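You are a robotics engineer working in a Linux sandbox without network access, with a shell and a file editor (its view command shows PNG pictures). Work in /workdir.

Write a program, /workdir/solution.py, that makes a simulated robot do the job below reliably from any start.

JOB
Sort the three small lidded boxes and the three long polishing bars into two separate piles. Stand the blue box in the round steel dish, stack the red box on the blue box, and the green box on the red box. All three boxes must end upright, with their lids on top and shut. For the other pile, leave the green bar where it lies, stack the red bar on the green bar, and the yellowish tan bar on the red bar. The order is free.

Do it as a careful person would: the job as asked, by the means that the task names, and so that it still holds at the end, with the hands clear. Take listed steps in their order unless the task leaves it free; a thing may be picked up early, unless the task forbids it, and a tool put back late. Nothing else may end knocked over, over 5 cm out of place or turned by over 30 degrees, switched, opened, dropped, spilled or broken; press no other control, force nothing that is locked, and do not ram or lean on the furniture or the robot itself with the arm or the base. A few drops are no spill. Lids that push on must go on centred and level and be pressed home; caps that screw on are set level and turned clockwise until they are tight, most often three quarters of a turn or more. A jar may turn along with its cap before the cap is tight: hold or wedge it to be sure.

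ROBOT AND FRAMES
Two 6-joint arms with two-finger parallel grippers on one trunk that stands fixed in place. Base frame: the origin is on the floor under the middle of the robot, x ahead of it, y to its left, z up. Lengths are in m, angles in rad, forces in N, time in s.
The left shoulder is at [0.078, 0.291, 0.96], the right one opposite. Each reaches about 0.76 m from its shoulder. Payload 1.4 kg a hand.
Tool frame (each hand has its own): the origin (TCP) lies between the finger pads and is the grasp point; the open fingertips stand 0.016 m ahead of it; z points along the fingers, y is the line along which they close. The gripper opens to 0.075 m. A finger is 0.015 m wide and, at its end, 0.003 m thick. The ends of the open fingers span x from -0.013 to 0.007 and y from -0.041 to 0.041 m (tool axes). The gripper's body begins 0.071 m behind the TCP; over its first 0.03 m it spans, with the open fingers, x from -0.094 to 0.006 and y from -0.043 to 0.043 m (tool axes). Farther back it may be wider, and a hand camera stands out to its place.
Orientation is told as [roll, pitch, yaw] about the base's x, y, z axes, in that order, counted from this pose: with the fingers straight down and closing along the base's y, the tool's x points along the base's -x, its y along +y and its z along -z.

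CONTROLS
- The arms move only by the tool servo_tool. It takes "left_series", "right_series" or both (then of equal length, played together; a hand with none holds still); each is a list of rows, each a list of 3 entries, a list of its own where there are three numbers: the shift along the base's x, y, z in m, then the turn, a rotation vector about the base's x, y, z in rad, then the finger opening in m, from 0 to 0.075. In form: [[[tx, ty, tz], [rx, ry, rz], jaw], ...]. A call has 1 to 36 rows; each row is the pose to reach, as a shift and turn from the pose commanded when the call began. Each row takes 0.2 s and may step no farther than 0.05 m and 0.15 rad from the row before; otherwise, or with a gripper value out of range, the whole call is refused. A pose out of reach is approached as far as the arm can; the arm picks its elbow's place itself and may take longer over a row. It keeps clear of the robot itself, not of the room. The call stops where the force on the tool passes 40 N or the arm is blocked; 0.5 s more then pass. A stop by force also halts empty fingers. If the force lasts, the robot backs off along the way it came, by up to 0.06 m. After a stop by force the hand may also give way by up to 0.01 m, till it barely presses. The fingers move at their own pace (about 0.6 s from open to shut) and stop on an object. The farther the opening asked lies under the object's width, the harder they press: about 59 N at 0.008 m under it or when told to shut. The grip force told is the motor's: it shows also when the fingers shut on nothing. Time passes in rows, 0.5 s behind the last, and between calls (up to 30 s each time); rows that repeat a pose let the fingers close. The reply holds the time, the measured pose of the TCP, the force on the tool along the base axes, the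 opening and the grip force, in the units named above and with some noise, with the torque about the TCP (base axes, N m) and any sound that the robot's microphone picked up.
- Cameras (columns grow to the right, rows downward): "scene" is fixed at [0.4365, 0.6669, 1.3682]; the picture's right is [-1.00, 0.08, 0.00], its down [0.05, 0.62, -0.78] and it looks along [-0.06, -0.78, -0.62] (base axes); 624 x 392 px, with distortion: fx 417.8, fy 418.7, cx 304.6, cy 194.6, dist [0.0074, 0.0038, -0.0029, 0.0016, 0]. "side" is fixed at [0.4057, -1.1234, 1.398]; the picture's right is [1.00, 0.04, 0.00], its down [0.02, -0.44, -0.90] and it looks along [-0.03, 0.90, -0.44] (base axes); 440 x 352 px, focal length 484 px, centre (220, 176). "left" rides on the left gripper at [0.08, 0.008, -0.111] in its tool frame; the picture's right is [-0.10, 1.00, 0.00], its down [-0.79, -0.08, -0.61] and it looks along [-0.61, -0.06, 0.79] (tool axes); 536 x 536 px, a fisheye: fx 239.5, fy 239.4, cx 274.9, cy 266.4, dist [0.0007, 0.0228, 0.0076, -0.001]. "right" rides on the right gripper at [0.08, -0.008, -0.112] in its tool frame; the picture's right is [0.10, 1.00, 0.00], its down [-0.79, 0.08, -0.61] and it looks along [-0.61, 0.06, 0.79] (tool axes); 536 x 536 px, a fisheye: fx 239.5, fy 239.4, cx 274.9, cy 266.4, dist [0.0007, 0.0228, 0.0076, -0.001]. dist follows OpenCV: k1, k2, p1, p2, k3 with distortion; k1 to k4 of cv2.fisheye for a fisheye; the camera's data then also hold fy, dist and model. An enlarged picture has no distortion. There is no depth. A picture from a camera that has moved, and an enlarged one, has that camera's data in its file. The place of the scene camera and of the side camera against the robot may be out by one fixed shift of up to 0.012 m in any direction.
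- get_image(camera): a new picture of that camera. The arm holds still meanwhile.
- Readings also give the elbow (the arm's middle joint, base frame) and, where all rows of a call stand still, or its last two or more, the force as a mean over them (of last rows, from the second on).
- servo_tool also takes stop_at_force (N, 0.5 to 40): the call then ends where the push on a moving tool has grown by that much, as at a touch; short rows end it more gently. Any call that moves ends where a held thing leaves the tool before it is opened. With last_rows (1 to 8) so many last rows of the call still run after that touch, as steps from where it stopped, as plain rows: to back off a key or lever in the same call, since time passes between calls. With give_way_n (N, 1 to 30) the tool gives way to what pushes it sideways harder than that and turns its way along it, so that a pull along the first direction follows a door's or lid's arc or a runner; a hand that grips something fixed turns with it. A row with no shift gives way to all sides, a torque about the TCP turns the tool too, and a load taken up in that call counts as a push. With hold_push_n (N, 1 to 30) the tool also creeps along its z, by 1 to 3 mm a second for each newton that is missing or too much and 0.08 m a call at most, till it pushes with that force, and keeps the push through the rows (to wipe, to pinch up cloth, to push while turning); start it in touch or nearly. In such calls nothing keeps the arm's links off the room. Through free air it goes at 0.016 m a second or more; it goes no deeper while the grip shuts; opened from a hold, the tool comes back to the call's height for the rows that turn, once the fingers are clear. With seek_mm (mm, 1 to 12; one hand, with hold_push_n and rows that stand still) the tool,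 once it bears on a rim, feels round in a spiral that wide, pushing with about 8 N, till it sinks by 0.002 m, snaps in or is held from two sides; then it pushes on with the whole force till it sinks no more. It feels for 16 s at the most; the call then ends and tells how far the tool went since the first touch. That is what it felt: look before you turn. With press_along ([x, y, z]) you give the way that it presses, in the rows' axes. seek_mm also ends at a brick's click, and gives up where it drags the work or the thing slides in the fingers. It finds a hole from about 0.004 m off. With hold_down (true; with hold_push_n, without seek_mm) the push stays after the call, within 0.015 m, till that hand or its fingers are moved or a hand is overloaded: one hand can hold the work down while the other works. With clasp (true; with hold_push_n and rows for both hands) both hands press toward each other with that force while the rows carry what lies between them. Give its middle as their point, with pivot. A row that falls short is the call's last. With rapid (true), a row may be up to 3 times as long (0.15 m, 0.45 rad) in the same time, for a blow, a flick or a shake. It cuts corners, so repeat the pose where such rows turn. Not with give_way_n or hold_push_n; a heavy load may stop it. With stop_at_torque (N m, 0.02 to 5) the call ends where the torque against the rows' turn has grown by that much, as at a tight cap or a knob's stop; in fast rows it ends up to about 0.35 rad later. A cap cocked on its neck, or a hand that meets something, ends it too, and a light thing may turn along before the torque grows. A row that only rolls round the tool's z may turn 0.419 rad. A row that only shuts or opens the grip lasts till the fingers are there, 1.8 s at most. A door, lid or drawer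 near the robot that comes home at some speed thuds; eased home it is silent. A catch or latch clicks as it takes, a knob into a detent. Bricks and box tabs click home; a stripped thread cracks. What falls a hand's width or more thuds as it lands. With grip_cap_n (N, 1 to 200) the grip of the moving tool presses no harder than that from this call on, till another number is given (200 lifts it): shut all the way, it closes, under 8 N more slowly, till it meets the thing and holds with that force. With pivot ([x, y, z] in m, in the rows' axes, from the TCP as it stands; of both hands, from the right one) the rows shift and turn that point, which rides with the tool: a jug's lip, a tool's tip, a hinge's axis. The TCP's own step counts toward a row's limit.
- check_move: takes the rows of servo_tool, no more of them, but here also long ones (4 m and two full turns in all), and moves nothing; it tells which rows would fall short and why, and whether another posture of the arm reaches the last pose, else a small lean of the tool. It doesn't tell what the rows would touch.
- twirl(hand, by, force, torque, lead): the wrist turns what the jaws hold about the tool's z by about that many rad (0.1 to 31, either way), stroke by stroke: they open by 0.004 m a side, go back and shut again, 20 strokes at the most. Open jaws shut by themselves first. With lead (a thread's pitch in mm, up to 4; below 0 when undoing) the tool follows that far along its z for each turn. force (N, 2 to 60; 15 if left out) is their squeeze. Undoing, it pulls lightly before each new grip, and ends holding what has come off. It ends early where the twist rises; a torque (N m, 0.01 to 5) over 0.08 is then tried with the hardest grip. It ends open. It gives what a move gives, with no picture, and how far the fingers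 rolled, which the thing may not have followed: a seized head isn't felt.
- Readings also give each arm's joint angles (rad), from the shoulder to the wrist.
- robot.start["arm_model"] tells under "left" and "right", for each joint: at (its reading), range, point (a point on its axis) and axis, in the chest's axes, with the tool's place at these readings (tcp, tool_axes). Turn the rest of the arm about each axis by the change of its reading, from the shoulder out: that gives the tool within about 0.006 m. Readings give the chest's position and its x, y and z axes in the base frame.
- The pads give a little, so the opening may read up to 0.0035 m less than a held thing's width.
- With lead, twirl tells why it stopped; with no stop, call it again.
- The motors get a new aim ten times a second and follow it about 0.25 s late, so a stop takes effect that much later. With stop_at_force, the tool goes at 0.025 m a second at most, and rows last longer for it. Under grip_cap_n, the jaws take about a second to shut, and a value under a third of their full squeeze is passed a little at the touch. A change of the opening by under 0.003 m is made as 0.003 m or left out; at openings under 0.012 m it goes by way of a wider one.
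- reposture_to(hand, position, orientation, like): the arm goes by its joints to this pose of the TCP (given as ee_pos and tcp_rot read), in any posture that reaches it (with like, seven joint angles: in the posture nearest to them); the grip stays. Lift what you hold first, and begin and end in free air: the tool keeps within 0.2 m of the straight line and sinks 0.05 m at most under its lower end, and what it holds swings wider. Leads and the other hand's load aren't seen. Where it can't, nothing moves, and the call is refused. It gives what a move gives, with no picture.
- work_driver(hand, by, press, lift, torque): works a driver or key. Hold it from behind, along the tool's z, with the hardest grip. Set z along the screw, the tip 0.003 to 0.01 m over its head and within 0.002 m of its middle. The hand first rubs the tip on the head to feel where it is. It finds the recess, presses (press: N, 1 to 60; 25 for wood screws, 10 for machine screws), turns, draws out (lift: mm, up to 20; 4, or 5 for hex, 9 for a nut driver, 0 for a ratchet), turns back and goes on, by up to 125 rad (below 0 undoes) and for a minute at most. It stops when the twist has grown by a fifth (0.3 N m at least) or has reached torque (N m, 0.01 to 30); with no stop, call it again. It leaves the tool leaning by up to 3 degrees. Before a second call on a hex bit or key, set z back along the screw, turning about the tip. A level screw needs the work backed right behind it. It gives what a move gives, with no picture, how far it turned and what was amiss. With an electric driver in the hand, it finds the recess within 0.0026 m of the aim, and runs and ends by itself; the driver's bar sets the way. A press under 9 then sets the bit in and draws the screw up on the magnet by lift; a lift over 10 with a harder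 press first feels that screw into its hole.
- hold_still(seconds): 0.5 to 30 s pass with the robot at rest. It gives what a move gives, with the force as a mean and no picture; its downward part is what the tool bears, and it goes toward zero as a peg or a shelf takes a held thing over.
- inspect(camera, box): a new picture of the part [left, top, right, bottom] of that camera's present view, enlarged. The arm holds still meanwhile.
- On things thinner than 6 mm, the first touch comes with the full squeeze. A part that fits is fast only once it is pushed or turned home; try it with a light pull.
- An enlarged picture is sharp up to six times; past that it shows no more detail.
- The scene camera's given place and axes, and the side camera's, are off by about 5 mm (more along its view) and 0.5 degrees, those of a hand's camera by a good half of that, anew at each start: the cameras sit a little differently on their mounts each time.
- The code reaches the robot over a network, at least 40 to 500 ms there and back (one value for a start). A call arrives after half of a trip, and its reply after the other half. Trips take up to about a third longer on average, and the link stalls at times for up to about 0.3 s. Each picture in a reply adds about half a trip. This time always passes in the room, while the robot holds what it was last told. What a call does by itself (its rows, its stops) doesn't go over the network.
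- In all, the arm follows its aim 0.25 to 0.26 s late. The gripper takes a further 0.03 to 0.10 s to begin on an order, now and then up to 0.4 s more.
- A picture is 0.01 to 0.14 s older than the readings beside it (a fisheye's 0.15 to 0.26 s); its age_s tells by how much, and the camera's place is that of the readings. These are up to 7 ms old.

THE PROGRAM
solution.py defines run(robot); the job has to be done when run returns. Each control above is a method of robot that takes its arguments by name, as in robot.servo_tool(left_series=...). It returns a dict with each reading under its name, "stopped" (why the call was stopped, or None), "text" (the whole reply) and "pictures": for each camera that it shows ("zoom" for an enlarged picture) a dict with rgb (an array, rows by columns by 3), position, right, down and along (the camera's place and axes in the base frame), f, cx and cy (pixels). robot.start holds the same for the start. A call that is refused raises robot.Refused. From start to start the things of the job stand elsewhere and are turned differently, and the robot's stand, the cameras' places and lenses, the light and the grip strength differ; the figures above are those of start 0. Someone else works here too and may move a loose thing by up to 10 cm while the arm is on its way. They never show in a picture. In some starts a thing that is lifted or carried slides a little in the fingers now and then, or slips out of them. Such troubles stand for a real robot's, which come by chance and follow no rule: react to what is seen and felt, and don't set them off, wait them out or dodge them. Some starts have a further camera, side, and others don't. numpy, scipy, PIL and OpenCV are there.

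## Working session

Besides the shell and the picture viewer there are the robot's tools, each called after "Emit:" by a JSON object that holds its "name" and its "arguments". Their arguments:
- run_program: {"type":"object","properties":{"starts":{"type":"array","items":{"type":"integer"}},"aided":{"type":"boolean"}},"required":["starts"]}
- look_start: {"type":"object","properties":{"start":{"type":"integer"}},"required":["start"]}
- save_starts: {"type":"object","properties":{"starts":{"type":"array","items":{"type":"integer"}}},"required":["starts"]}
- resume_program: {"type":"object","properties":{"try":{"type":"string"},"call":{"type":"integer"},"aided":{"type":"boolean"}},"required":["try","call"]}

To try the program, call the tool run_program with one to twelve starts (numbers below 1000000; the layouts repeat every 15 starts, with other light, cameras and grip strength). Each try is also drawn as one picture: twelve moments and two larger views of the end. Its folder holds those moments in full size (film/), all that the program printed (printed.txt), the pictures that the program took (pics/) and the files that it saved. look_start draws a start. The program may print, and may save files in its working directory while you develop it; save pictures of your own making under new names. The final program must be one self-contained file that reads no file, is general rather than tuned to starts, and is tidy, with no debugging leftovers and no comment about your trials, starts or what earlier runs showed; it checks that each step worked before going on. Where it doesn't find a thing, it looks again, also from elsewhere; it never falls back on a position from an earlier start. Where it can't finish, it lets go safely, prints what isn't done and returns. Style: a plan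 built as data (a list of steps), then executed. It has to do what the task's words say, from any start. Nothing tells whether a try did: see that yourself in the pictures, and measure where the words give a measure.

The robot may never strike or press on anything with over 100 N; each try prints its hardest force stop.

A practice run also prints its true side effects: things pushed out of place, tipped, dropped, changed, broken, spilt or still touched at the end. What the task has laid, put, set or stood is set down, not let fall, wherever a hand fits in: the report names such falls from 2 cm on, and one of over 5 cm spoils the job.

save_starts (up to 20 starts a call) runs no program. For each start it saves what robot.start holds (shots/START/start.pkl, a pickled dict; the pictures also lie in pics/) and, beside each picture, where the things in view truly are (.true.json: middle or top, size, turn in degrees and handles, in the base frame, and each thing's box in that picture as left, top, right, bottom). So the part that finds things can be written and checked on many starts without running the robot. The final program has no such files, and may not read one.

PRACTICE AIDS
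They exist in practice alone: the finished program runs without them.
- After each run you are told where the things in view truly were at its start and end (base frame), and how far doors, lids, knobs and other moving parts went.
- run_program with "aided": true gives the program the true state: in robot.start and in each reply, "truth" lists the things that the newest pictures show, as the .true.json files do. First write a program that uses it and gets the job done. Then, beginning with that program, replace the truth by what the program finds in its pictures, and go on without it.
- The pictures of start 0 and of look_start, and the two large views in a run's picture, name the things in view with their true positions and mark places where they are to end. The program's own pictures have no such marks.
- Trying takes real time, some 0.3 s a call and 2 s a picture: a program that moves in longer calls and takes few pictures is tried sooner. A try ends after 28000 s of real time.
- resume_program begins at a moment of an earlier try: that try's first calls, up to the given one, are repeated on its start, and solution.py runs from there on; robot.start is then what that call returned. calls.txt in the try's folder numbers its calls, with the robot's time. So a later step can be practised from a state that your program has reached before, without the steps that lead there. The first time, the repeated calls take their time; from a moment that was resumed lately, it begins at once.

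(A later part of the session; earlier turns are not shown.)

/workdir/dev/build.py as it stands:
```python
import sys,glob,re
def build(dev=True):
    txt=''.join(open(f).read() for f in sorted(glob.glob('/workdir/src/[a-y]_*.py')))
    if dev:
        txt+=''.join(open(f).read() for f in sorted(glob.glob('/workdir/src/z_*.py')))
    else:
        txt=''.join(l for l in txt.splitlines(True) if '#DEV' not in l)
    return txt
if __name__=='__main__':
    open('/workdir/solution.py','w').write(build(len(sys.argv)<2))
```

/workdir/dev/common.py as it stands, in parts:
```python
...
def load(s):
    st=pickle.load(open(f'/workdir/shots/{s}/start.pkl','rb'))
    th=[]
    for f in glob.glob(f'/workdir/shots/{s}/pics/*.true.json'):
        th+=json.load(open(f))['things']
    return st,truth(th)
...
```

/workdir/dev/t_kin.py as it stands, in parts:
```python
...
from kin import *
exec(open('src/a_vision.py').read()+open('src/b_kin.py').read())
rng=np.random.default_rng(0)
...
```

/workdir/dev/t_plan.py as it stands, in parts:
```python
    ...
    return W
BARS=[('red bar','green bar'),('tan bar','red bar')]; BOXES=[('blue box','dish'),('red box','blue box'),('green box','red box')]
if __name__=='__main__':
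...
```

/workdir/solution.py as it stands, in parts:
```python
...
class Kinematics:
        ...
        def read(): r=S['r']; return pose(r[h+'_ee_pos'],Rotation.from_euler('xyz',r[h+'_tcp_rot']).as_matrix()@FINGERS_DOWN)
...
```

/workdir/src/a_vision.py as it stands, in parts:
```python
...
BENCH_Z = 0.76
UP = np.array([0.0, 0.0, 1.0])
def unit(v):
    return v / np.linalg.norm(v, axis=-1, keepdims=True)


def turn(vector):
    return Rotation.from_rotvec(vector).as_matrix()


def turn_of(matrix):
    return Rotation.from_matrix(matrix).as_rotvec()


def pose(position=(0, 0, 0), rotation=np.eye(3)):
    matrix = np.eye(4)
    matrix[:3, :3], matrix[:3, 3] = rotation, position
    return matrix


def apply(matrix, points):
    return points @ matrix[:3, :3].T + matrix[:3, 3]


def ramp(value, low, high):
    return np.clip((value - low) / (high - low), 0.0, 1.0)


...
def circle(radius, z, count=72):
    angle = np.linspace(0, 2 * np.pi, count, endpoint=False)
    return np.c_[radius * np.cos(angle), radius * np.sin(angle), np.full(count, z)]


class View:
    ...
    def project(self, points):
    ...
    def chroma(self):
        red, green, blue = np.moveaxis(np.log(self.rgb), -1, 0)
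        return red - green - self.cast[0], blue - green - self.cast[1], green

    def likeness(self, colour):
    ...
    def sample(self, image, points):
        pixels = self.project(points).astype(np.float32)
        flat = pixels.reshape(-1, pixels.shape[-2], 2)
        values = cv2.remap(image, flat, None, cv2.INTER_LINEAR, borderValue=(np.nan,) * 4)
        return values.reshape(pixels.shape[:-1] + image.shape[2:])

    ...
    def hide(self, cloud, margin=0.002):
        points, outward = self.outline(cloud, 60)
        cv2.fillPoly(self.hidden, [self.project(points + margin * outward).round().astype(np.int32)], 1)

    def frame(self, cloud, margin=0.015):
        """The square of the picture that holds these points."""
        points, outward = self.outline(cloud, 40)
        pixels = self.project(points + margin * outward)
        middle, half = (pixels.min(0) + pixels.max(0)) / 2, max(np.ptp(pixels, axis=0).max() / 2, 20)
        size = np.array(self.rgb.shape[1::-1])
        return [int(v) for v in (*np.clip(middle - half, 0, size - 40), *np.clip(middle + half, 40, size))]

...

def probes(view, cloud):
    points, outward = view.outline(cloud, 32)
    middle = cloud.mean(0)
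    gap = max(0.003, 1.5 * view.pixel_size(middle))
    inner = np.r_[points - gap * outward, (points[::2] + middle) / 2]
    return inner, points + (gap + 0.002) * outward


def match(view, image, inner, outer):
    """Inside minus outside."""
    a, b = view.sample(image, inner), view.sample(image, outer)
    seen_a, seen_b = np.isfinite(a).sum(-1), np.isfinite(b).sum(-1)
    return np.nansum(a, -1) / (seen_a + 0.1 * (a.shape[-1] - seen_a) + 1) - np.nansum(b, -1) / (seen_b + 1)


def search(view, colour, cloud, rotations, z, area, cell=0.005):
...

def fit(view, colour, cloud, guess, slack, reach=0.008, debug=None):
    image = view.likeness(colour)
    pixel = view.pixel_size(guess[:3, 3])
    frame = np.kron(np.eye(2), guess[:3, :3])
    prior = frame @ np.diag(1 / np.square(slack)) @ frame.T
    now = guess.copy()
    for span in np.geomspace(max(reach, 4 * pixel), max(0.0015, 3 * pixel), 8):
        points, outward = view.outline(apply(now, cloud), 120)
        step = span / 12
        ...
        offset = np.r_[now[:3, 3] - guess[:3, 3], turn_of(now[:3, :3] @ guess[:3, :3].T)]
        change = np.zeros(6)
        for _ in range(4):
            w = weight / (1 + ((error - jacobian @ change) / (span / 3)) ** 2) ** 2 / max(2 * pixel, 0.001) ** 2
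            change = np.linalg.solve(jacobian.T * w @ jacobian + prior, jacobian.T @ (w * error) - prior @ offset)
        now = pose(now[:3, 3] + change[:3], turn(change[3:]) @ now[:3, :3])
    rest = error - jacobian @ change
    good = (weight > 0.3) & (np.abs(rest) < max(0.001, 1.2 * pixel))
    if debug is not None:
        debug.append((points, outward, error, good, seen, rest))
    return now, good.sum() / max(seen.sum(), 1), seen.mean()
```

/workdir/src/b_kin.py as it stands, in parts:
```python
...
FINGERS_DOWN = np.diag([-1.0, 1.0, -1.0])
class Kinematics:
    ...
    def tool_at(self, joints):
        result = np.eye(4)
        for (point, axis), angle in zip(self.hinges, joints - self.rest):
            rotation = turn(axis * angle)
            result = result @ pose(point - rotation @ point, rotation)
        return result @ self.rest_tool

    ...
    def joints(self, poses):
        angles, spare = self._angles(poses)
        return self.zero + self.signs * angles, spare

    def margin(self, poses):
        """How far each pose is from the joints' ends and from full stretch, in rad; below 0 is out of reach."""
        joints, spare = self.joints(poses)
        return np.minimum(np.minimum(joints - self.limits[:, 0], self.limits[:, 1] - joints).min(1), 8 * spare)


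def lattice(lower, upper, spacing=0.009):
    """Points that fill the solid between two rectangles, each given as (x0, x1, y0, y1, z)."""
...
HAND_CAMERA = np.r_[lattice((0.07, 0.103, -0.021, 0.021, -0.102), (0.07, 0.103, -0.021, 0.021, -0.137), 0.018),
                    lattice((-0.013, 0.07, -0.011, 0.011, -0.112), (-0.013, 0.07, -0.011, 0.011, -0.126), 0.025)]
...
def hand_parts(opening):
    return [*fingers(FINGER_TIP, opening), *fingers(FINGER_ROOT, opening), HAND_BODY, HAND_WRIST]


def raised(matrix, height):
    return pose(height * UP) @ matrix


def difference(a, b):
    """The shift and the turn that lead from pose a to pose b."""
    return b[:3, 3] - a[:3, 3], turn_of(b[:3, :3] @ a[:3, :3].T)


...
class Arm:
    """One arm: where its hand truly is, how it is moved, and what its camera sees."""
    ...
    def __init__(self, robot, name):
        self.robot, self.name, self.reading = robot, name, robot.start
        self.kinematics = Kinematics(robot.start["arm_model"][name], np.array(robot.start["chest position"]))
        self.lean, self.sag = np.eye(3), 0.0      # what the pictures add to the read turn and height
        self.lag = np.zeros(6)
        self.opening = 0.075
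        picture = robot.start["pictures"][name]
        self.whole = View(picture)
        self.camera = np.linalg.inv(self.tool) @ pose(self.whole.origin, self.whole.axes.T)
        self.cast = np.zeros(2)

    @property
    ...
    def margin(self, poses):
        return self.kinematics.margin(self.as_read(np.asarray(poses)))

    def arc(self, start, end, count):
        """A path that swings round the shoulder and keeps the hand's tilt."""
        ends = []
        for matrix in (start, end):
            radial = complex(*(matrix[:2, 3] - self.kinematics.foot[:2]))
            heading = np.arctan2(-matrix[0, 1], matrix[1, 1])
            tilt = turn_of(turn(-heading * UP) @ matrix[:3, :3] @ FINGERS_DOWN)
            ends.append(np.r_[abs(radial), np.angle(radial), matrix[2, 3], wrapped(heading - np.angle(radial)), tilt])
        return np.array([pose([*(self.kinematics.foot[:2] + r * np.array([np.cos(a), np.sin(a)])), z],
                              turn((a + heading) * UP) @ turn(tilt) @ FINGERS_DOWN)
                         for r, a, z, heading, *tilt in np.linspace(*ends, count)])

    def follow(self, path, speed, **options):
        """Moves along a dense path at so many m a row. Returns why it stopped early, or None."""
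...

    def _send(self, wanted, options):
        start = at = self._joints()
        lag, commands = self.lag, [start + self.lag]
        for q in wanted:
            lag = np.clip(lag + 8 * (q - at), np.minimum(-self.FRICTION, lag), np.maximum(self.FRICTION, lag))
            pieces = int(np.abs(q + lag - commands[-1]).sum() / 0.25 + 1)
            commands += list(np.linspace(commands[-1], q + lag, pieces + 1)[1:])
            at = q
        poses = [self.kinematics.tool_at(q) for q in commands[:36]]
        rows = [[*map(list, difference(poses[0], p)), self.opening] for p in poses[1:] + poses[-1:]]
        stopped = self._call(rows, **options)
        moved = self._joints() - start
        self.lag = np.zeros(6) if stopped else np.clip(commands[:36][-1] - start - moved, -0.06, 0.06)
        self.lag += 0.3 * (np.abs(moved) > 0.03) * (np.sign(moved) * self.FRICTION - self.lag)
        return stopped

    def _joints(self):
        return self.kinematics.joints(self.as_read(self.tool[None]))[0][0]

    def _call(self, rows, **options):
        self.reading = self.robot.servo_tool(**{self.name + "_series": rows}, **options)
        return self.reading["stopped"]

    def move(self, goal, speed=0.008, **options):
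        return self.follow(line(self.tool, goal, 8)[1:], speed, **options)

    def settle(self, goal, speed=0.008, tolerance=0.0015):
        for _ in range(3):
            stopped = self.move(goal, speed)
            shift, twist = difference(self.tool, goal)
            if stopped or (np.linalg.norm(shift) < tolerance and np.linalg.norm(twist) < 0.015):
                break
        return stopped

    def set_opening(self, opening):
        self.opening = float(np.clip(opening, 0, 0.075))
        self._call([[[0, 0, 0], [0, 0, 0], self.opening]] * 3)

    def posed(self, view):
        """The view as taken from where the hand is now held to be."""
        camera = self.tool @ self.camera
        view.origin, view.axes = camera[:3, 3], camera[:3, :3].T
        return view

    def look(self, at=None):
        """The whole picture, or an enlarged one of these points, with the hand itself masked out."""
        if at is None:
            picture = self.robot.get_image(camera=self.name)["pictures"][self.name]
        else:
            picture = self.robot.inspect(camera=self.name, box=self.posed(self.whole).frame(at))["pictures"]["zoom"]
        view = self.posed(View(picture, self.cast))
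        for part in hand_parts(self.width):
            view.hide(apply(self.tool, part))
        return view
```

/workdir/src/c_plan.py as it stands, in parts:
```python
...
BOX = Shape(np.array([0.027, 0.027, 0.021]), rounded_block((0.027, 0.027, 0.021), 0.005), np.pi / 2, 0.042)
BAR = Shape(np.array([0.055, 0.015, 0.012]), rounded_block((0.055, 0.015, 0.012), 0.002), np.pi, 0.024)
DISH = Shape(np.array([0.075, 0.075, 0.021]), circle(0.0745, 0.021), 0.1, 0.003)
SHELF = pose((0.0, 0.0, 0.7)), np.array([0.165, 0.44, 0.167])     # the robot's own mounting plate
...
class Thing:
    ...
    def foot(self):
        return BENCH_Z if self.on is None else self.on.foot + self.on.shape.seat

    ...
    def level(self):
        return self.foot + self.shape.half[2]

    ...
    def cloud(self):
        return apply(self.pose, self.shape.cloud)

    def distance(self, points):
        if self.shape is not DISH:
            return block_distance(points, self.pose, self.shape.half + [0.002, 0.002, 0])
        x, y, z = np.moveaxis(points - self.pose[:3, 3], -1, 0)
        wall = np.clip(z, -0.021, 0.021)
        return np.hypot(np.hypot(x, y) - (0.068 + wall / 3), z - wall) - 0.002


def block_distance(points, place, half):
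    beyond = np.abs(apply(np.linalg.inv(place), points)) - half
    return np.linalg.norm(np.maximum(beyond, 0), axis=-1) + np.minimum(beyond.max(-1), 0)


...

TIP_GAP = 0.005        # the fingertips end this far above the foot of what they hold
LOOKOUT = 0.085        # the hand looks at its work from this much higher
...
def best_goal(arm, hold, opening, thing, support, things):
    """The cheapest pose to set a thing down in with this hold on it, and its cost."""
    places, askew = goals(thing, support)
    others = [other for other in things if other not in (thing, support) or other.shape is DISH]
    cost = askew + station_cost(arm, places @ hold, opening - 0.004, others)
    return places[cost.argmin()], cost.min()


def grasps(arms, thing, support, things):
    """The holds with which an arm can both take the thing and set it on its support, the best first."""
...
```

```bash
cd /workdir && python - <<'EOF'
import re
p='src/b_kin.py'; s=open(p).read()
old=s[s.index('    def _send(self'):s.index('    def _joints(self)')]
new='''    def _send(self, wanted, options):
        start = at = self._joints()
        lag, poses = self.lag, [self.kinematics.tool_at(start + self.lag)]
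        for q in wanted:
            lag = np.clip(lag + 8 * (q - at), np.minimum(-self.FRICTION, lag), np.maximum(self.FRICTION, lag))
            command, at = self.kinematics.tool_at(q + lag), q
            shift, twist = map(np.linalg.norm, difference(poses[-1], command))
            poses += list(line(poses[-1], command, int(max(shift / 0.045, twist / 0.14)) + 2)[1:])
        poses = poses[:36]
        stopped = self._call([[*map(list, difference(poses[0], p)), self.opening] for p in poses[1:] + poses[-1:]], **options)
        reached = self._joints()
        commanded = self.kinematics.joints(poses[-1][None])[0][0]
        self.lag = np.zeros(6) if stopped else np.clip(commanded - reached, -0.06, 0.06)
        self.lag += 0.3 * (np.abs(reached - start) > 0.03) * (np.sign(reached - start) * self.FRICTION - self.lag)
        return stopped

'''
s=s.replace(old,new)
s=s.replace('''        self.cast = np.zeros(2)
''','''        self.cast = colour_cast(picture)
''')
s=s.replace('''        self.reading = self.robot.servo_tool(**{self.name + "_series": rows}, **options)
''','''        self.reading = self.robot.servo_tool(**{self.name + "_series": rows}, **options)
        dev_call(self, rows)  #DEV
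''')
s=s.replace('''    def posed(self, view):''','''    def true_up(self, seen, level):
        """Corrects the hand's tilt and height by a thing that was seen at this pose, but stands upright at this level."""
        tool = self.tool
        tilt = turn(np.cross(seen[:3, 2], UP))
        rotation = tilt @ seen[:3, :3]
        place = tool[:3, 3] + tilt @ (seen[:3, 3] - tool[:3, 3])
        self.lean = self.lean @ tool[:3, :3].T @ tilt @ tool[:3, :3]
        self.sag += level - place[2]
        return pose([*place[:2], level], turn(np.arctan2(rotation[1, 0], rotation[0, 0]) * UP))

    def posed(self, view):''')
s=s.replace("view.hide(apply(self.tool, part))","view.hide(apply(self.tool, part), 0.003)")
open(p,'w').write(s)
p='src/a_vision.py'; s=open(p).read()
s=s.replace('''def probes(view, cloud):''','''def colour_cast(picture):
    """The tint of camera and light, told from the wood of the bench top."""
    view = View(picture)
    spots = np.stack(np.meshgrid(np.arange(0.38, 0.62, 0.01), np.arange(-0.35, 0.35, 0.01), BENCH_Z), -1)[:, :, 0]
    red, blue = (view.sample(channel, spots) for channel in view.chroma()[:2])
    wood = red - blue > np.nanpercentile(red - blue, 35)
    return np.median(red[wood]) - 0.21, np.median(blue[wood]) + 0.17


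def probes(view, cloud):''')
s=s.replace("reach=0.008, debug=None):","reach=0.008):")
s=s.replace('''    if debug is not None:
        debug.append((points, outward, error, good, seen, rest))
''','''    dev_fit(view, colour, cloud, guess, slack, now, points, outward, error, good, seen, rest)  #DEV
''')
open(p,'w').write(s)
EOF
cat > src/d_job.py <<'EOF'


# ---------------------------------------------------------------- the job

THINGS = [("dish", "steel", DISH), ("blue box", "blue", BOX), ("red box", "red", BOX), ("green box", "green", BOX),
          ("green bar", "green", BAR), ("red bar", "red", BAR), ("tan bar", "yellow", BAR)]

PLAN = [
    {"stack": "red bar", "on": "green bar"},
    {"stack": "tan bar", "on": "red bar"},
    {"stack": "blue box", "on": "dish"},
    {"stack": "red box", "on": "blue box"},
    {"stack": "green box", "on": "red box"},
]

WORK_AREA = (0.2, 0.72, -0.52, 0.5)
GRIP = 0.007           # the fingers are told to close this much farther than a thing is wide


class Trouble(Exception):
    """A step did not go as planned."""


def edge_map(thing):
    return "bright" if thing.shape is DISH else thing.colour


def candidates(view, thing, area, level):
    """Where the picture shows a thing like this one standing at this level: (score, pose), the best first."""
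    shape = thing.shape
    rotations = [turn(a * UP) for a in np.arange(0, shape.period, 0.2)]
    found = []
    for _, guess in search(view, thing.colour, shape.cloud, rotations, level, area, 0.008 if shape is DISH else 0.005)[:4]:
        seen, quality, share = fit(view, edge_map(thing), shape.cloud, guess, [0.01, 0.01, 0.005, 0.03, 0.03, 0.2])
        filled = match(view, view.likeness(thing.colour), *(p[None] for p in probes(view, apply(seen, shape.cloud))))[0]
        found.append((filled * quality * ramp(share, 0.1, 0.4), seen, guess))
    return sorted(found, key=lambda item: -item[0])


def around(thing, reach):
    x, y = thing.pose[:2, 3]
    return x - reach, x + reach, y - reach, y + reach


def clasp_evidence(view, box):
    """Above 0 if the box's brass shows on its x sides or is missing on its y sides, below 0 the other way round."""
    strip = lattice((0.029, 0.029, -0.005, 0.005, -0.003), (0.029, 0.029, -0.005, 0.005, 0.001), 0.002)
    evidence = 0.0
    for quarter in range(4):
        side = box.pose @ pose(rotation=turn(quarter * np.pi / 2 * UP))
        points = apply(side, strip)
        facing = unit(view.origin - points.mean(0)) @ side[:3, 0]
        brass = view.sample(view.likeness("yellow"), points)
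        if facing > 0.1 and np.isfinite(brass).all():
            evidence += (-1) ** quarter * (1.0 if brass.mean() > 0.15 else -facing)
    return evidence


class Job:
    def __init__(self, robot):
        self.robot = robot
        self.arms = [Arm(robot, "left"), Arm(robot, "right")]
        self.things = {name: Thing(name, colour, shape) for name, colour, shape in THINGS}
        self.close_seen = set()
        self.working = None
        self.held = self.hold = None

    @property
    def known(self):
        return [thing for thing in self.things.values() if thing.pose is not None and thing is not self.held]

    # ---- seeing

    def survey(self):
        picture = self.robot.get_image(camera="scene")["pictures"]["scene"]
        view = View(picture, colour_cast(picture))
        for thing in self.things.values():
            found = candidates(view, thing, WORK_AREA, thing.level)
            dev_log("survey", thing.name, [(round(f[0], 2), f[1][:2, 3].round(3)) for f in found])  #DEV
            if found and found[0][0] > 0.2:
                thing.pose = found[0][2]

    def mask_held(self, arm, view):
        if self.held:
            view.hide(apply(arm.tool @ np.linalg.inv(self.hold), self.held.shape.cloud), 0.002)

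    def locate(self, arm, thing):
        """Searches the hand's whole picture for the thing, measures it, and brings its neighbours up to date."""
        view = arm.look()
        self.mask_held(arm, view)
        found = candidates(view, thing, around(thing, 0.15), thing.level)
        dev_log("locate", thing.name, [(round(f[0], 2), f[1][:2, 3].round(3)) for f in found])  #DEV
        if not found or found[0][0] < 0.25 or not self.measure(arm, thing, found[0][1]):
            return False
        arm.posed(view)
        for other in self.known:
            if other is not thing and other.on is None and np.linalg.norm(other.pose[:2, 3] - thing.pose[:2, 3]) < 0.2:
                found = candidates(view, other, around(other, 0.06), other.level)
                dev_log("  neighbour", other.name, [(round(f[0], 2), f[1][:2, 3].round(3)) for f in found])  #DEV
                if found and found[0][0] > 0.4:
                    seen = found[0][1]
                    other.put(pose([*seen[:2, 3], other.level], turn(np.arctan2(seen[1, 0], seen[0, 0]) * UP)))
        return True

    def measure(self, arm, thing, guess, slack=(0.01, 0.01, 0.01, 0.06, 0.06, 0.15)):
        """Fits the thing, and what the hand holds, to an enlarged picture."""
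        points = apply(guess, thing.shape.cloud)
        if self.held:
            points = np.r_[points, apply(arm.tool @ np.linalg.inv(self.hold), self.held.shape.cloud)]
        view = arm.look(points)
        if self.held:
            self.measure_hold(arm, view)
        seen, quality, share = fit(view, edge_map(thing), thing.shape.cloud, guess, slack)
        if quality < 0.5 or share < 0.2 or seen[2, 2] < np.cos(0.2):
            dev_log("measure failed", thing.name, quality, share, seen[2, 2])  #DEV
            return False
        thing.put(arm.true_up(seen, thing.level))
        if thing.shape is BOX and not self.held:
            thing.clasp += clasp_evidence(arm.posed(view), thing)
        self.close_seen.add(thing)
        dev_measure(arm, thing, quality, share)  #DEV
        return True

    def measure_hold(self, arm, view=None):
        """Fits the held thing to a picture, and hides it there."""
        guess = arm.tool @ np.linalg.inv(self.hold)
        view = view or arm.look(apply(guess, self.held.shape.cloud))
        seen, quality, share = fit(view, self.held.colour, self.held.shape.cloud, guess, [0.005, 0.005, 0.005, 0.05, 0.05, 0.05])
        dev_hold(self, arm, guess, seen, quality, share)  #DEV
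        if quality < 0.5:
            raise Trouble(f"the {self.held.name} is not seen in the hand")
        self.hold = np.linalg.inv(seen) @ arm.tool
        self.mask_held(arm, view)

    # ---- moving

    def body(self, arm):
        """The points of the hand and of what it holds, in the tool's frame."""
        parts = [*hand_parts(arm.opening), HAND_CAMERA]
        if self.held:
            parts.append(apply(np.linalg.inv(self.hold), self.held.shape.cloud[::5]))
        return np.concatenate(parts)

    def travel(self, arm, goal):
        """Goes up as little as will do, over to the goal and down to it."""
        start, points = arm.tool, self.body(arm)
        best = (-np.inf, None)
        for height in np.arange(min(start[2, 3], goal[2, 3]), 1.08, 0.015):
            path = arm.arc(*(raised(end, max(height - end[2, 3], 0)) for end in (start, goal)), 16)
            merit = min(headroom(path, points, self.known) - 0.02, 0) + 0.1 * min(arm.margin(path[1:-1]).min(), 0)
            if merit > best[0]:
                best = (merit, path)
            if merit >= 0:
                break
        path = best[1]
        dev_log("travel", arm.name, goal[:3, 3].round(3), "merit %.3f cruise %.3f" % (best[0], path[8][2, 3]))  #DEV
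        if path[0][2, 3] > start[2, 3] + 0.005:
            self.checked(arm.move(path[0], 0.015))
        self.checked(arm.follow(path[1:], 0.025))
        self.checked(arm.settle(goal, 0.012, 0.006))

    def checked(self, stopped):
        if stopped:
            raise Trouble(f"the arm was stopped: {stopped}")

    def park(self, arm):
        side = np.sign(arm.kinematics.foot[1])
        swing = turn(side * 1.3 * UP)
        arm.opening = 0.075
        self.travel(arm, pose([*(arm.kinematics.foot + swing @ [0.27, 0, 0])[:2], 0.97], swing @ FINGERS_DOWN))

    def use(self, arm):
        if self.working is not arm:
            for other in self.arms:
                if other is not arm:
                    self.park(other)
            self.working = arm

    def visit(self, thing):
        """Looks at a thing from close by, with the nearer hand."""
        arm = min(self.arms, key=lambda a: np.linalg.norm((a.kinematics.foot - thing.pose[:3, 3])[:2]) - 0.05 * (a is self.working))
        self.use(arm)
        radial = (thing.pose[:3, 3] - arm.kinematics.foot)[:2]
        rotation = turn(np.arctan2(radial[1], radial[0]) * UP) @ turn([0, -0.35, 0]) @ FINGERS_DOWN
        self.travel(arm, arm.within_reach(pose([*thing.pose[:2, 3], thing.level + thing.shape.half[2] + 0.08], rotation)))
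        return self.locate(arm, thing)

    # ---- the steps

    def choose(self, thing, support):
        options = grasps(self.arms, thing, support, self.known)
        if not options:
            raise Trouble(f"no hand can take the {thing.name} to the {support.name}")

        def effort(grasp):
            twist = difference(grasp.arm.tool, thing.pose @ grasp.hold)[1]
            return grasp.cost + (0.1 * np.linalg.norm(twist) if grasp.arm is self.working else 0.4)
        return min(options, key=effort)

    def take(self, thing, support):
        grasp = self.choose(thing, support)
        for _ in range(4):
            arm = grasp.arm
            self.use(arm)
            arm.opening = grasp.opening
            self.travel(arm, arm.within_reach(raised(thing.pose @ grasp.hold, LOOKOUT)))
            if not self.locate(arm, thing):
                raise Trouble(f"the {thing.name} is not where it was")
            grasp = self.choose(thing, support)
            shift, twist = difference(arm.tool, raised(thing.pose @ grasp.hold, LOOKOUT))
            dev_log("grasp", grasp.arm.name, "pitch %.0f cost %.2f clasp %.2f" % (np.degrees(np.arccos(-grasp.hold[2, 2])), grasp.cost, thing.clasp), shift.round(3), twist.round(2))  #DEV
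            if grasp.arm is arm and np.linalg.norm(shift) < 0.06 and np.linalg.norm(twist) < 0.5:
                break
        else:
            raise Trouble(f"found no steady way to take the {thing.name}")
        arm.opening = grasp.opening
        hover = 2 * thing.shape.half[2] + 0.012
        self.checked(arm.move(raised(thing.pose @ grasp.hold, hover + 0.02), 0.015))
        for height in (hover, 0.0):
            for _ in range(3):
                self.checked(arm.settle(raised(thing.pose @ grasp.hold, height)))
                if not self.measure(arm, thing, thing.pose, (0.005, 0.005, 0.005, 0.02, 0.02, 0.05)):
                    raise Trouble(f"lost sight of the {thing.name}")
                shift, twist = difference(arm.tool, raised(thing.pose @ grasp.hold, height))
                dev_log("  off", (shift * 1000).round(1), np.degrees(twist).round(1))  #DEV
                if np.linalg.norm(shift) < 0.003 and np.linalg.norm(twist) < 0.06:
                    break
        self.hold = np.linalg.inv(thing.pose) @ arm.tool
        arm.set_opening(2 * thing.shape.half[1] - GRIP)
        self.held = thing
        self.check_grip(arm)
        self.checked(arm.move(raised(arm.tool, 0.02), 0.006))
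        self.check_grip(arm)
        self.measure_hold(arm)
        return arm

    def check_grip(self, arm):
        dev_log("  grip", arm.width, arm.reading[arm.name + "_gripper_force"])  #DEV
        if not -0.0045 < arm.width - 2 * self.held.shape.half[1] < 0.01:
            raise Trouble(f"the {self.held.name} is not between the fingers")

    def set_down(self, arm, support):
        thing = self.held
        opening = 2 * thing.shape.half[1] + 0.012
        above = 2 * support.shape.half[2] - support.shape.seat

        def goal():
            place, cost = best_goal(arm, self.hold, opening, thing, support, self.known)
            if not np.isfinite(cost):
                raise Trouble(f"the {thing.name} cannot be set on the {support.name} as it is held")
            return place
        lookout = raised(goal() @ self.hold, above + 0.035)
        if thing.shape is BAR:
            aside = lookout[:3, 1] * np.sign((arm.tool - lookout)[:3, 3] @ lookout[:3, 1])
            lookout = pose(0.045 * aside) @ lookout
        self.travel(arm, arm.within_reach(lookout))
        self.check_grip(arm)
        if not self.locate(arm, support):
            raise Trouble(f"the {support.name} is not where it was")
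        relative = np.linalg.inv(support.pose) @ goal()
        self.checked(arm.move(raised(support.pose @ relative @ self.hold, above + 0.03), 0.012))
        for _ in range(3):
            self.checked(arm.settle(raised(support.pose @ relative @ self.hold, above + 0.012)))
            self.check_grip(arm)
            if not self.measure(arm, support, support.pose, (0.004, 0.004, 0.004, 0.01, 0.01, 0.02)):
                raise Trouble(f"lost sight of the {support.name}")
            shift, twist = difference(arm.tool, raised(support.pose @ relative @ self.hold, above + 0.012))
            dev_log("  off", (shift * 1000).round(1), np.degrees(twist).round(1))  #DEV
            if np.linalg.norm(shift) < 0.003 and np.linalg.norm(twist) < 0.05:
                break
        end = support.pose @ relative @ self.hold
        self.checked(arm.settle(raised(end, 0.005), 0.006))
        for depth in (0.002, -0.001, -0.004, -0.007):
            self.checked(arm.move(raised(end, depth), 0.003))
            dev_touch(self, arm, end, depth)  #DEV
            if arm.tool[2, 3] - end[2, 3] > depth + 0.002:
                break
        thing.pose, thing.on = support.pose @ relative, support
        arm.set_opening(opening)
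        self.held = None
        self.checked(arm.move(arm.within_reach(raised(arm.tool, max(above, 2 * thing.shape.half[2]) + 0.02)), 0.008))

    def stack(self, thing, support):
        if support not in self.close_seen and not self.visit(support):
            raise Trouble(f"the {support.name} is not where it was")
        arm = self.take(thing, support)
        self.set_down(arm, support)
        self.measure(arm, thing, thing.pose)
        dev_log("placed", thing.name, ((thing.pose - support.pose)[:3, 3] * 1000).round(1))  #DEV


def run(robot):
    dev_start(robot)  #DEV
    job = Job(robot)
    job.survey()
    for step in PLAN:
        try:
            job.stack(job.things[step["stack"]], job.things[step["on"]])
        except Trouble as trouble:
            print(trouble)
            break
    job.park(job.working)
    dev_end()  #DEV
EOF
python - <<'EOF'
p='/workdir/src/c_plan.py'; s=open(p).read()
s=s.replace('''    def distance(self, points):
        if self.shape''','''    def put(self, place):
        """Takes a new pose, in that one of its like-looking turns which is nearest to the old."""
        turned = np.arctan2(place[1, 0], place[0, 0]) - self.yaw
        period = self.shape.period
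        turned = 0.0 if self.shape is DISH else (turned + period / 2) % period - period / 2
        self.pose = pose(place[:3, 3], turn((self.yaw + turned) * UP))

    def distance(self, points):
        if self.shape''')
s=s.replace('''TIP_GAP = ''','''def headroom(poses, points, obstacles):
    """The least height of these points on the hand over anything that they come near."""
    placed = (np.einsum("nij,pj->npi", poses[:, :3, :3], points) + poses[:, None, :3, 3]).reshape(-1, 3)
    gaps = [placed[:, 2] - BENCH_Z, block_distance(placed, *SHELF)]
    for thing in obstacles:
        near = thing.distance(placed * [1, 1, 0] + (thing.level + thing.shape.half[2]) * UP) < 0.045
        gaps.append(placed[near, 2] - thing.level - thing.shape.half[2])
    return np.concatenate(gaps).min()


TIP_GAP = ''')
open(p,'w').write(s)
p='/workdir/src/b_kin.py'; s=open(p).read()
s=s.replace('''    def arc(self, start''','''    def within_reach(self, goal):
        """The goal, or a pose near it that the arm reaches: drawn in, pushed out or leant along the arm."""
        radial = unit((goal[:3, 3] - self.kinematics.foot) * [1, 1, 0])
        changes = sorted(itertools.product(np.arange(-20, 7) * 0.01, np.arange(-4, 9) * 0.1), key=lambda c: abs(c[0]) + 0.15 * abs(c[1]))
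        poses = np.array([pose(goal[:3, 3] + shift * radial, turn(lean * np.cross(radial, UP)) @ goal[:3, :3]) for shift, lean in changes])
        return poses[np.minimum(self.margin(poses), 0.02).argmax()]

    def arc(self, start''')
open(p,'w').write(s)
EOF
cat > src/z_dev.py <<'EOF'


# ---- development only
import pickle, time
DEV = dict(n=0, fits=[], truth={}, clock=0, quiet=True, lines=[])

def dev_truth(th):
    T = {}
    for t in th or []:
        n = t['name']
        if n.endswith('bar'):
            T[('green' if 'green' in n else 'red' if 'red' in n else 'tan') + ' bar'] = (np.array(t['centre']), t['yaw'] + 90, t['tilt'])
        elif n == 'steel parts dish': T['dish'] = (np.array(t['centre']), 0, t['tilt'])
        elif n.endswith('box lid'):
            bs = [b for b in th if b['name'] == 'ring box']
            if not bs: continue
            b = min(bs, key=lambda b: np.linalg.norm(np.array(b['centre']) + [0, 0, .021] - t['centre']))
            if np.linalg.norm(np.array(b['centre']) - t['centre']) > 0.05: continue
            T[n.split()[0] + ' box'] = ((np.array(t['centre']) * 22 + np.array(b['centre']) * 20) / 42, b['yaw'], b['tilt'], t.get('now'))
    return T

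def dev_start(robot):
    DEV['robot'] = robot
    DEV['t0'] = time.time()
    for name in ('get_image', 'inspect'):
        def wrap(f):
            def g(**kw):
                r = f(**kw)
                DEV['truth'] = dev_truth(r.get('truth'))
                DEV['n'] += 1
                return r
            return g
        setattr(robot, name, wrap(getattr(robot, name)))

def dev_log(*a):
    line = '[%.0f #%d] ' % (DEV['clock'], DEV['n']) + ' '.join(str(x) for x in a).replace('array', '').replace('np.float64', '').replace('np.float32', '')
    DEV['lines'].append(line)
    with open('log.txt', 'a') as f: f.write(line + '\n')

def dev_call(arm, rows):
    r = arm.reading
    DEV['clock'] = r.get('clock', 0)
    with open('moves.txt', 'a') as f:
        f.write('%.1f %s rows %d last %s pos %s F %s w %.4f gf %.0f lag %s %s\n' % (DEV['clock'], arm.name, len(rows), (np.array(rows[-1][0]) * 1000).round(1), r[arm.name + '_ee_pos'], r[arm.name + '_contact_force'], arm.width, r[arm.name + '_gripper_force'], (arm.lag * 1000).round(), r['stopped'] or ''))
    extra = [l for l in r['text'].splitlines() if any(k in l.lower() for k in ('sound', 'thud', 'click', 'short', 'stopped', 'left the'))]
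    if extra or r['stopped']: dev_log('  !', r['stopped'], extra)

def dev_fit(view, colour, cloud, guess, slack, now, points, outward, error, good, seen, rest):
    if view.picture.get('dist') is not None or 'robot' not in DEV: return
    im = np.ascontiguousarray(view.picture['rgb']).copy()
    im[view.hidden > 0] = im[view.hidden > 0] // 2 + np.array([40, 0, 40], np.uint8)
    for p, q, g, s in zip(view.project(points), view.project(points + error[:, None] * outward), good, seen):
        cv2.circle(im, tuple(int(v) for v in p.round()), 1, (255, 255, 255), -1)
        if s: cv2.circle(im, tuple(int(v) for v in q.round()), 2, (0, 255, 0) if g else (255, 0, 255), 1)
    name = 'fit_%03d_%d_%s' % (DEV['n'], len(DEV['fits']), colour)
    cv2.imwrite(name + '.jpg', im[..., ::-1], [cv2.IMWRITE_JPEG_QUALITY, 80])
    pic = {k: v for k, v in view.picture.items() if k != 'rgb'}
    DEV['fits'].append(dict(name=name, n=DEV['n'], pic=pic, origin=view.origin, axes=view.axes, cast=view.cast, hidden=cv2.imencode('.png', view.hidden)[1], colour=colour, cloud=cloud, guess=guess, slack=slack, now=now, truth=DEV['truth']))

def dev_measure(arm, thing, quality, share):
    t = DEV['truth'].get(thing.name)
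    err = '' if t is None else 'err %s yaw %.1f' % (((thing.pose[:3, 3] - t[0]) * 1000).round(1), (np.degrees(thing.yaw) - t[1] + 45) % 90 - 45)
    dev_log('measure', thing.name, thing.pose[:2, 3].round(4), 'yaw %.0f q %.2f share %.2f lean' % (np.degrees(thing.yaw), quality, share), np.degrees(turn_of(arm.lean)).round(1), 'sag %.1f' % (arm.sag * 1000), err)

def dev_hold(job, arm, guess, seen, quality, share):
    shift, twist = difference(guess, seen)
    t = DEV['truth'].get(job.held.name)
    R = arm.tool[:3, :3]
    err = '' if t is None else 'err %s tilt %.1f true %s' % (((seen[:3, 3] - t[0]) * 1000).round(1), np.degrees(np.arccos(min(abs(seen[2, 2]), 1))), t[2:])
    dev_log('hold', job.held.name, 'q %.2f share %.2f change(tool)' % (quality, share), (R.T @ shift * 1000).round(1), np.degrees(R.T @ twist).round(1), 'y %.1f' % (apply(np.linalg.inv(arm.tool), seen[:3, 3])[1] * 1000), err)

def dev_touch(job, arm, end, depth):
    if DEV['truth']: DEV['robot'].get_image(camera=arm.name)
    t = DEV['truth'].get(job.held.name)
    dev_log('  touch', depth * 1000, ((arm.tool - end)[:3, 3] * 1000).round(1), arm.reading[arm.name + '_contact_force'], '' if t is None else (t[0].round(4), t[2]))

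def dev_end():
    pickle.dump(DEV['fits'], open('fits.pkl', 'wb'))
    print('clock', DEV['clock'], 'pictures', DEV['n'], 'real', round(time.time() - DEV['t0']))
EOF
python dev/build.py && cat > dev/t_survey.py <<'EOF'
import sys,time,types; sys.path[:0]=['dev','src']
from common import *
from build import build
exec(build())
dev_log=lambda *a:None
for s in range(int(sys.argv[1]),int(sys.argv[2])):
    st,T=load(s); rb=types.SimpleNamespace(start=st,get_image=lambda camera:st)
    job=Job(rb); job.survey()
    for n,t in job.things.items():
        if t.pose is None: print(s,n,'missing'); continue
        e=np.linalg.norm(t.pose[:2,3]-T[n][0][:2])
        if e>0.03: print(s,n,round(e,3))
EOF
time python dev/t_survey.py 0 60
```

```text
0 green bar 0.036
0 tan bar 0.046
2 green box 0.031
7 dish missing
8 blue box 0.032
8 green bar 0.031
26 green bar 0.041
26 tan bar 0.043
32 blue box 0.03
32 green bar 0.037
32 red bar 0.056
32 tan bar 0.054
40 red bar missing
42 tan bar 0.033
53 blue box 0.03
58 dish 0.296
real	0m44.389s
user	0m43.057s
sys	0m1.009s
```

Emit:
{"name": "run_program", "arguments": {"starts": [1], "aided": true}}

```text
start 1: the program ran to its end; ended at 178 s after 109 calls; force stops 0; side effects: none; picture: runs/009_start1/film.png
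truly, at the start (base frame, m): ring box middle [0.347, 0.046, 0.77], turned -124.0 degrees; steel parts dish middle [0.53, 0.09, 0.781], turned 90.0 degrees; ring box middle [0.369, 0.145, 0.77], turned 56.0 degrees; blue ring box lid middle [0.347, 0.046, 0.791], turned to -0.0 degrees (shut 0.0, open 95.0); ring box middle [0.42, 0.311, 0.77], turned -26.0 degrees; red ring box lid middle [0.369, 0.145, 0.791], turned to -0.0 degrees (shut 0.0, open 95.0); red rouge bar middle [0.374, -0.135, 0.772], turned -70.0 degrees; green compound bar middle [0.513, -0.043, 0.772], turned -79.0 degrees; new tan compound bar middle [0.519, -0.127, 0.772], turned -79.0 degrees; green ring box lid middle [0.42, 0.311, 0.791], turned to -0.0 degrees (shut 0.0, open 95.0); motor cord middle [0.641, -0.412, 0.782]; mid-size patterned cast silver ring middle [0.62, 0.328, 0.77], turned 174.0 degrees; small cast silver signet ring middle [0.616, 0.366, 0.768], turned -119.0 degrees
truly, at the end (base frame, m): ring box middle [0.347, 0.046, 0.77], turned -124.0 degrees; steel parts dish middle [0.53, 0.09, 0.781], turned 90.0 degrees; ring box middle [0.369, 0.145, 0.77], turned 56.0 degrees; blue ring box lid middle [0.347, 0.046, 0.791], turned to -0.0 degrees (shut 0.0, open 95.0); ring box middle [0.42, 0.311, 0.77], turned -26.0 degrees; red ring box lid middle [0.369, 0.145, 0.791], turned to -0.0 degrees (shut 0.0, open 95.0); red rouge bar middle [0.514, -0.042, 0.796], turned -79.0 degrees; green compound bar middle [0.513, -0.043, 0.772], turned -79.0 degrees; new tan compound bar middle [0.515, -0.042, 0.82], turned -79.0 degrees; green ring box lid middle [0.42, 0.311, 0.791], turned to -0.0 degrees (shut 0.0, open 95.0)
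truly, parts that move: blue ring box lid turns from 0 (shut) to 95 (open) degrees: -0 at the start, -0 to -0 on the way, -0 at the end; red ring box lid turns from 0 (shut) to 95 (open) degrees: -0 at the start, -0 to -0 on the way, -0 at the end; green ring box lid turns from 0 (shut) to 95 (open) degrees: -0 at the start, -0 to -0 on the way, -0 at the end; sanding spindle turns from 0 (shut) to 360 (open) degrees: 0 at the start, 0 to 0 on the way, 0 at the end
found no steady way to take the blue box
clock 178.4 pictures 37 real 121
```

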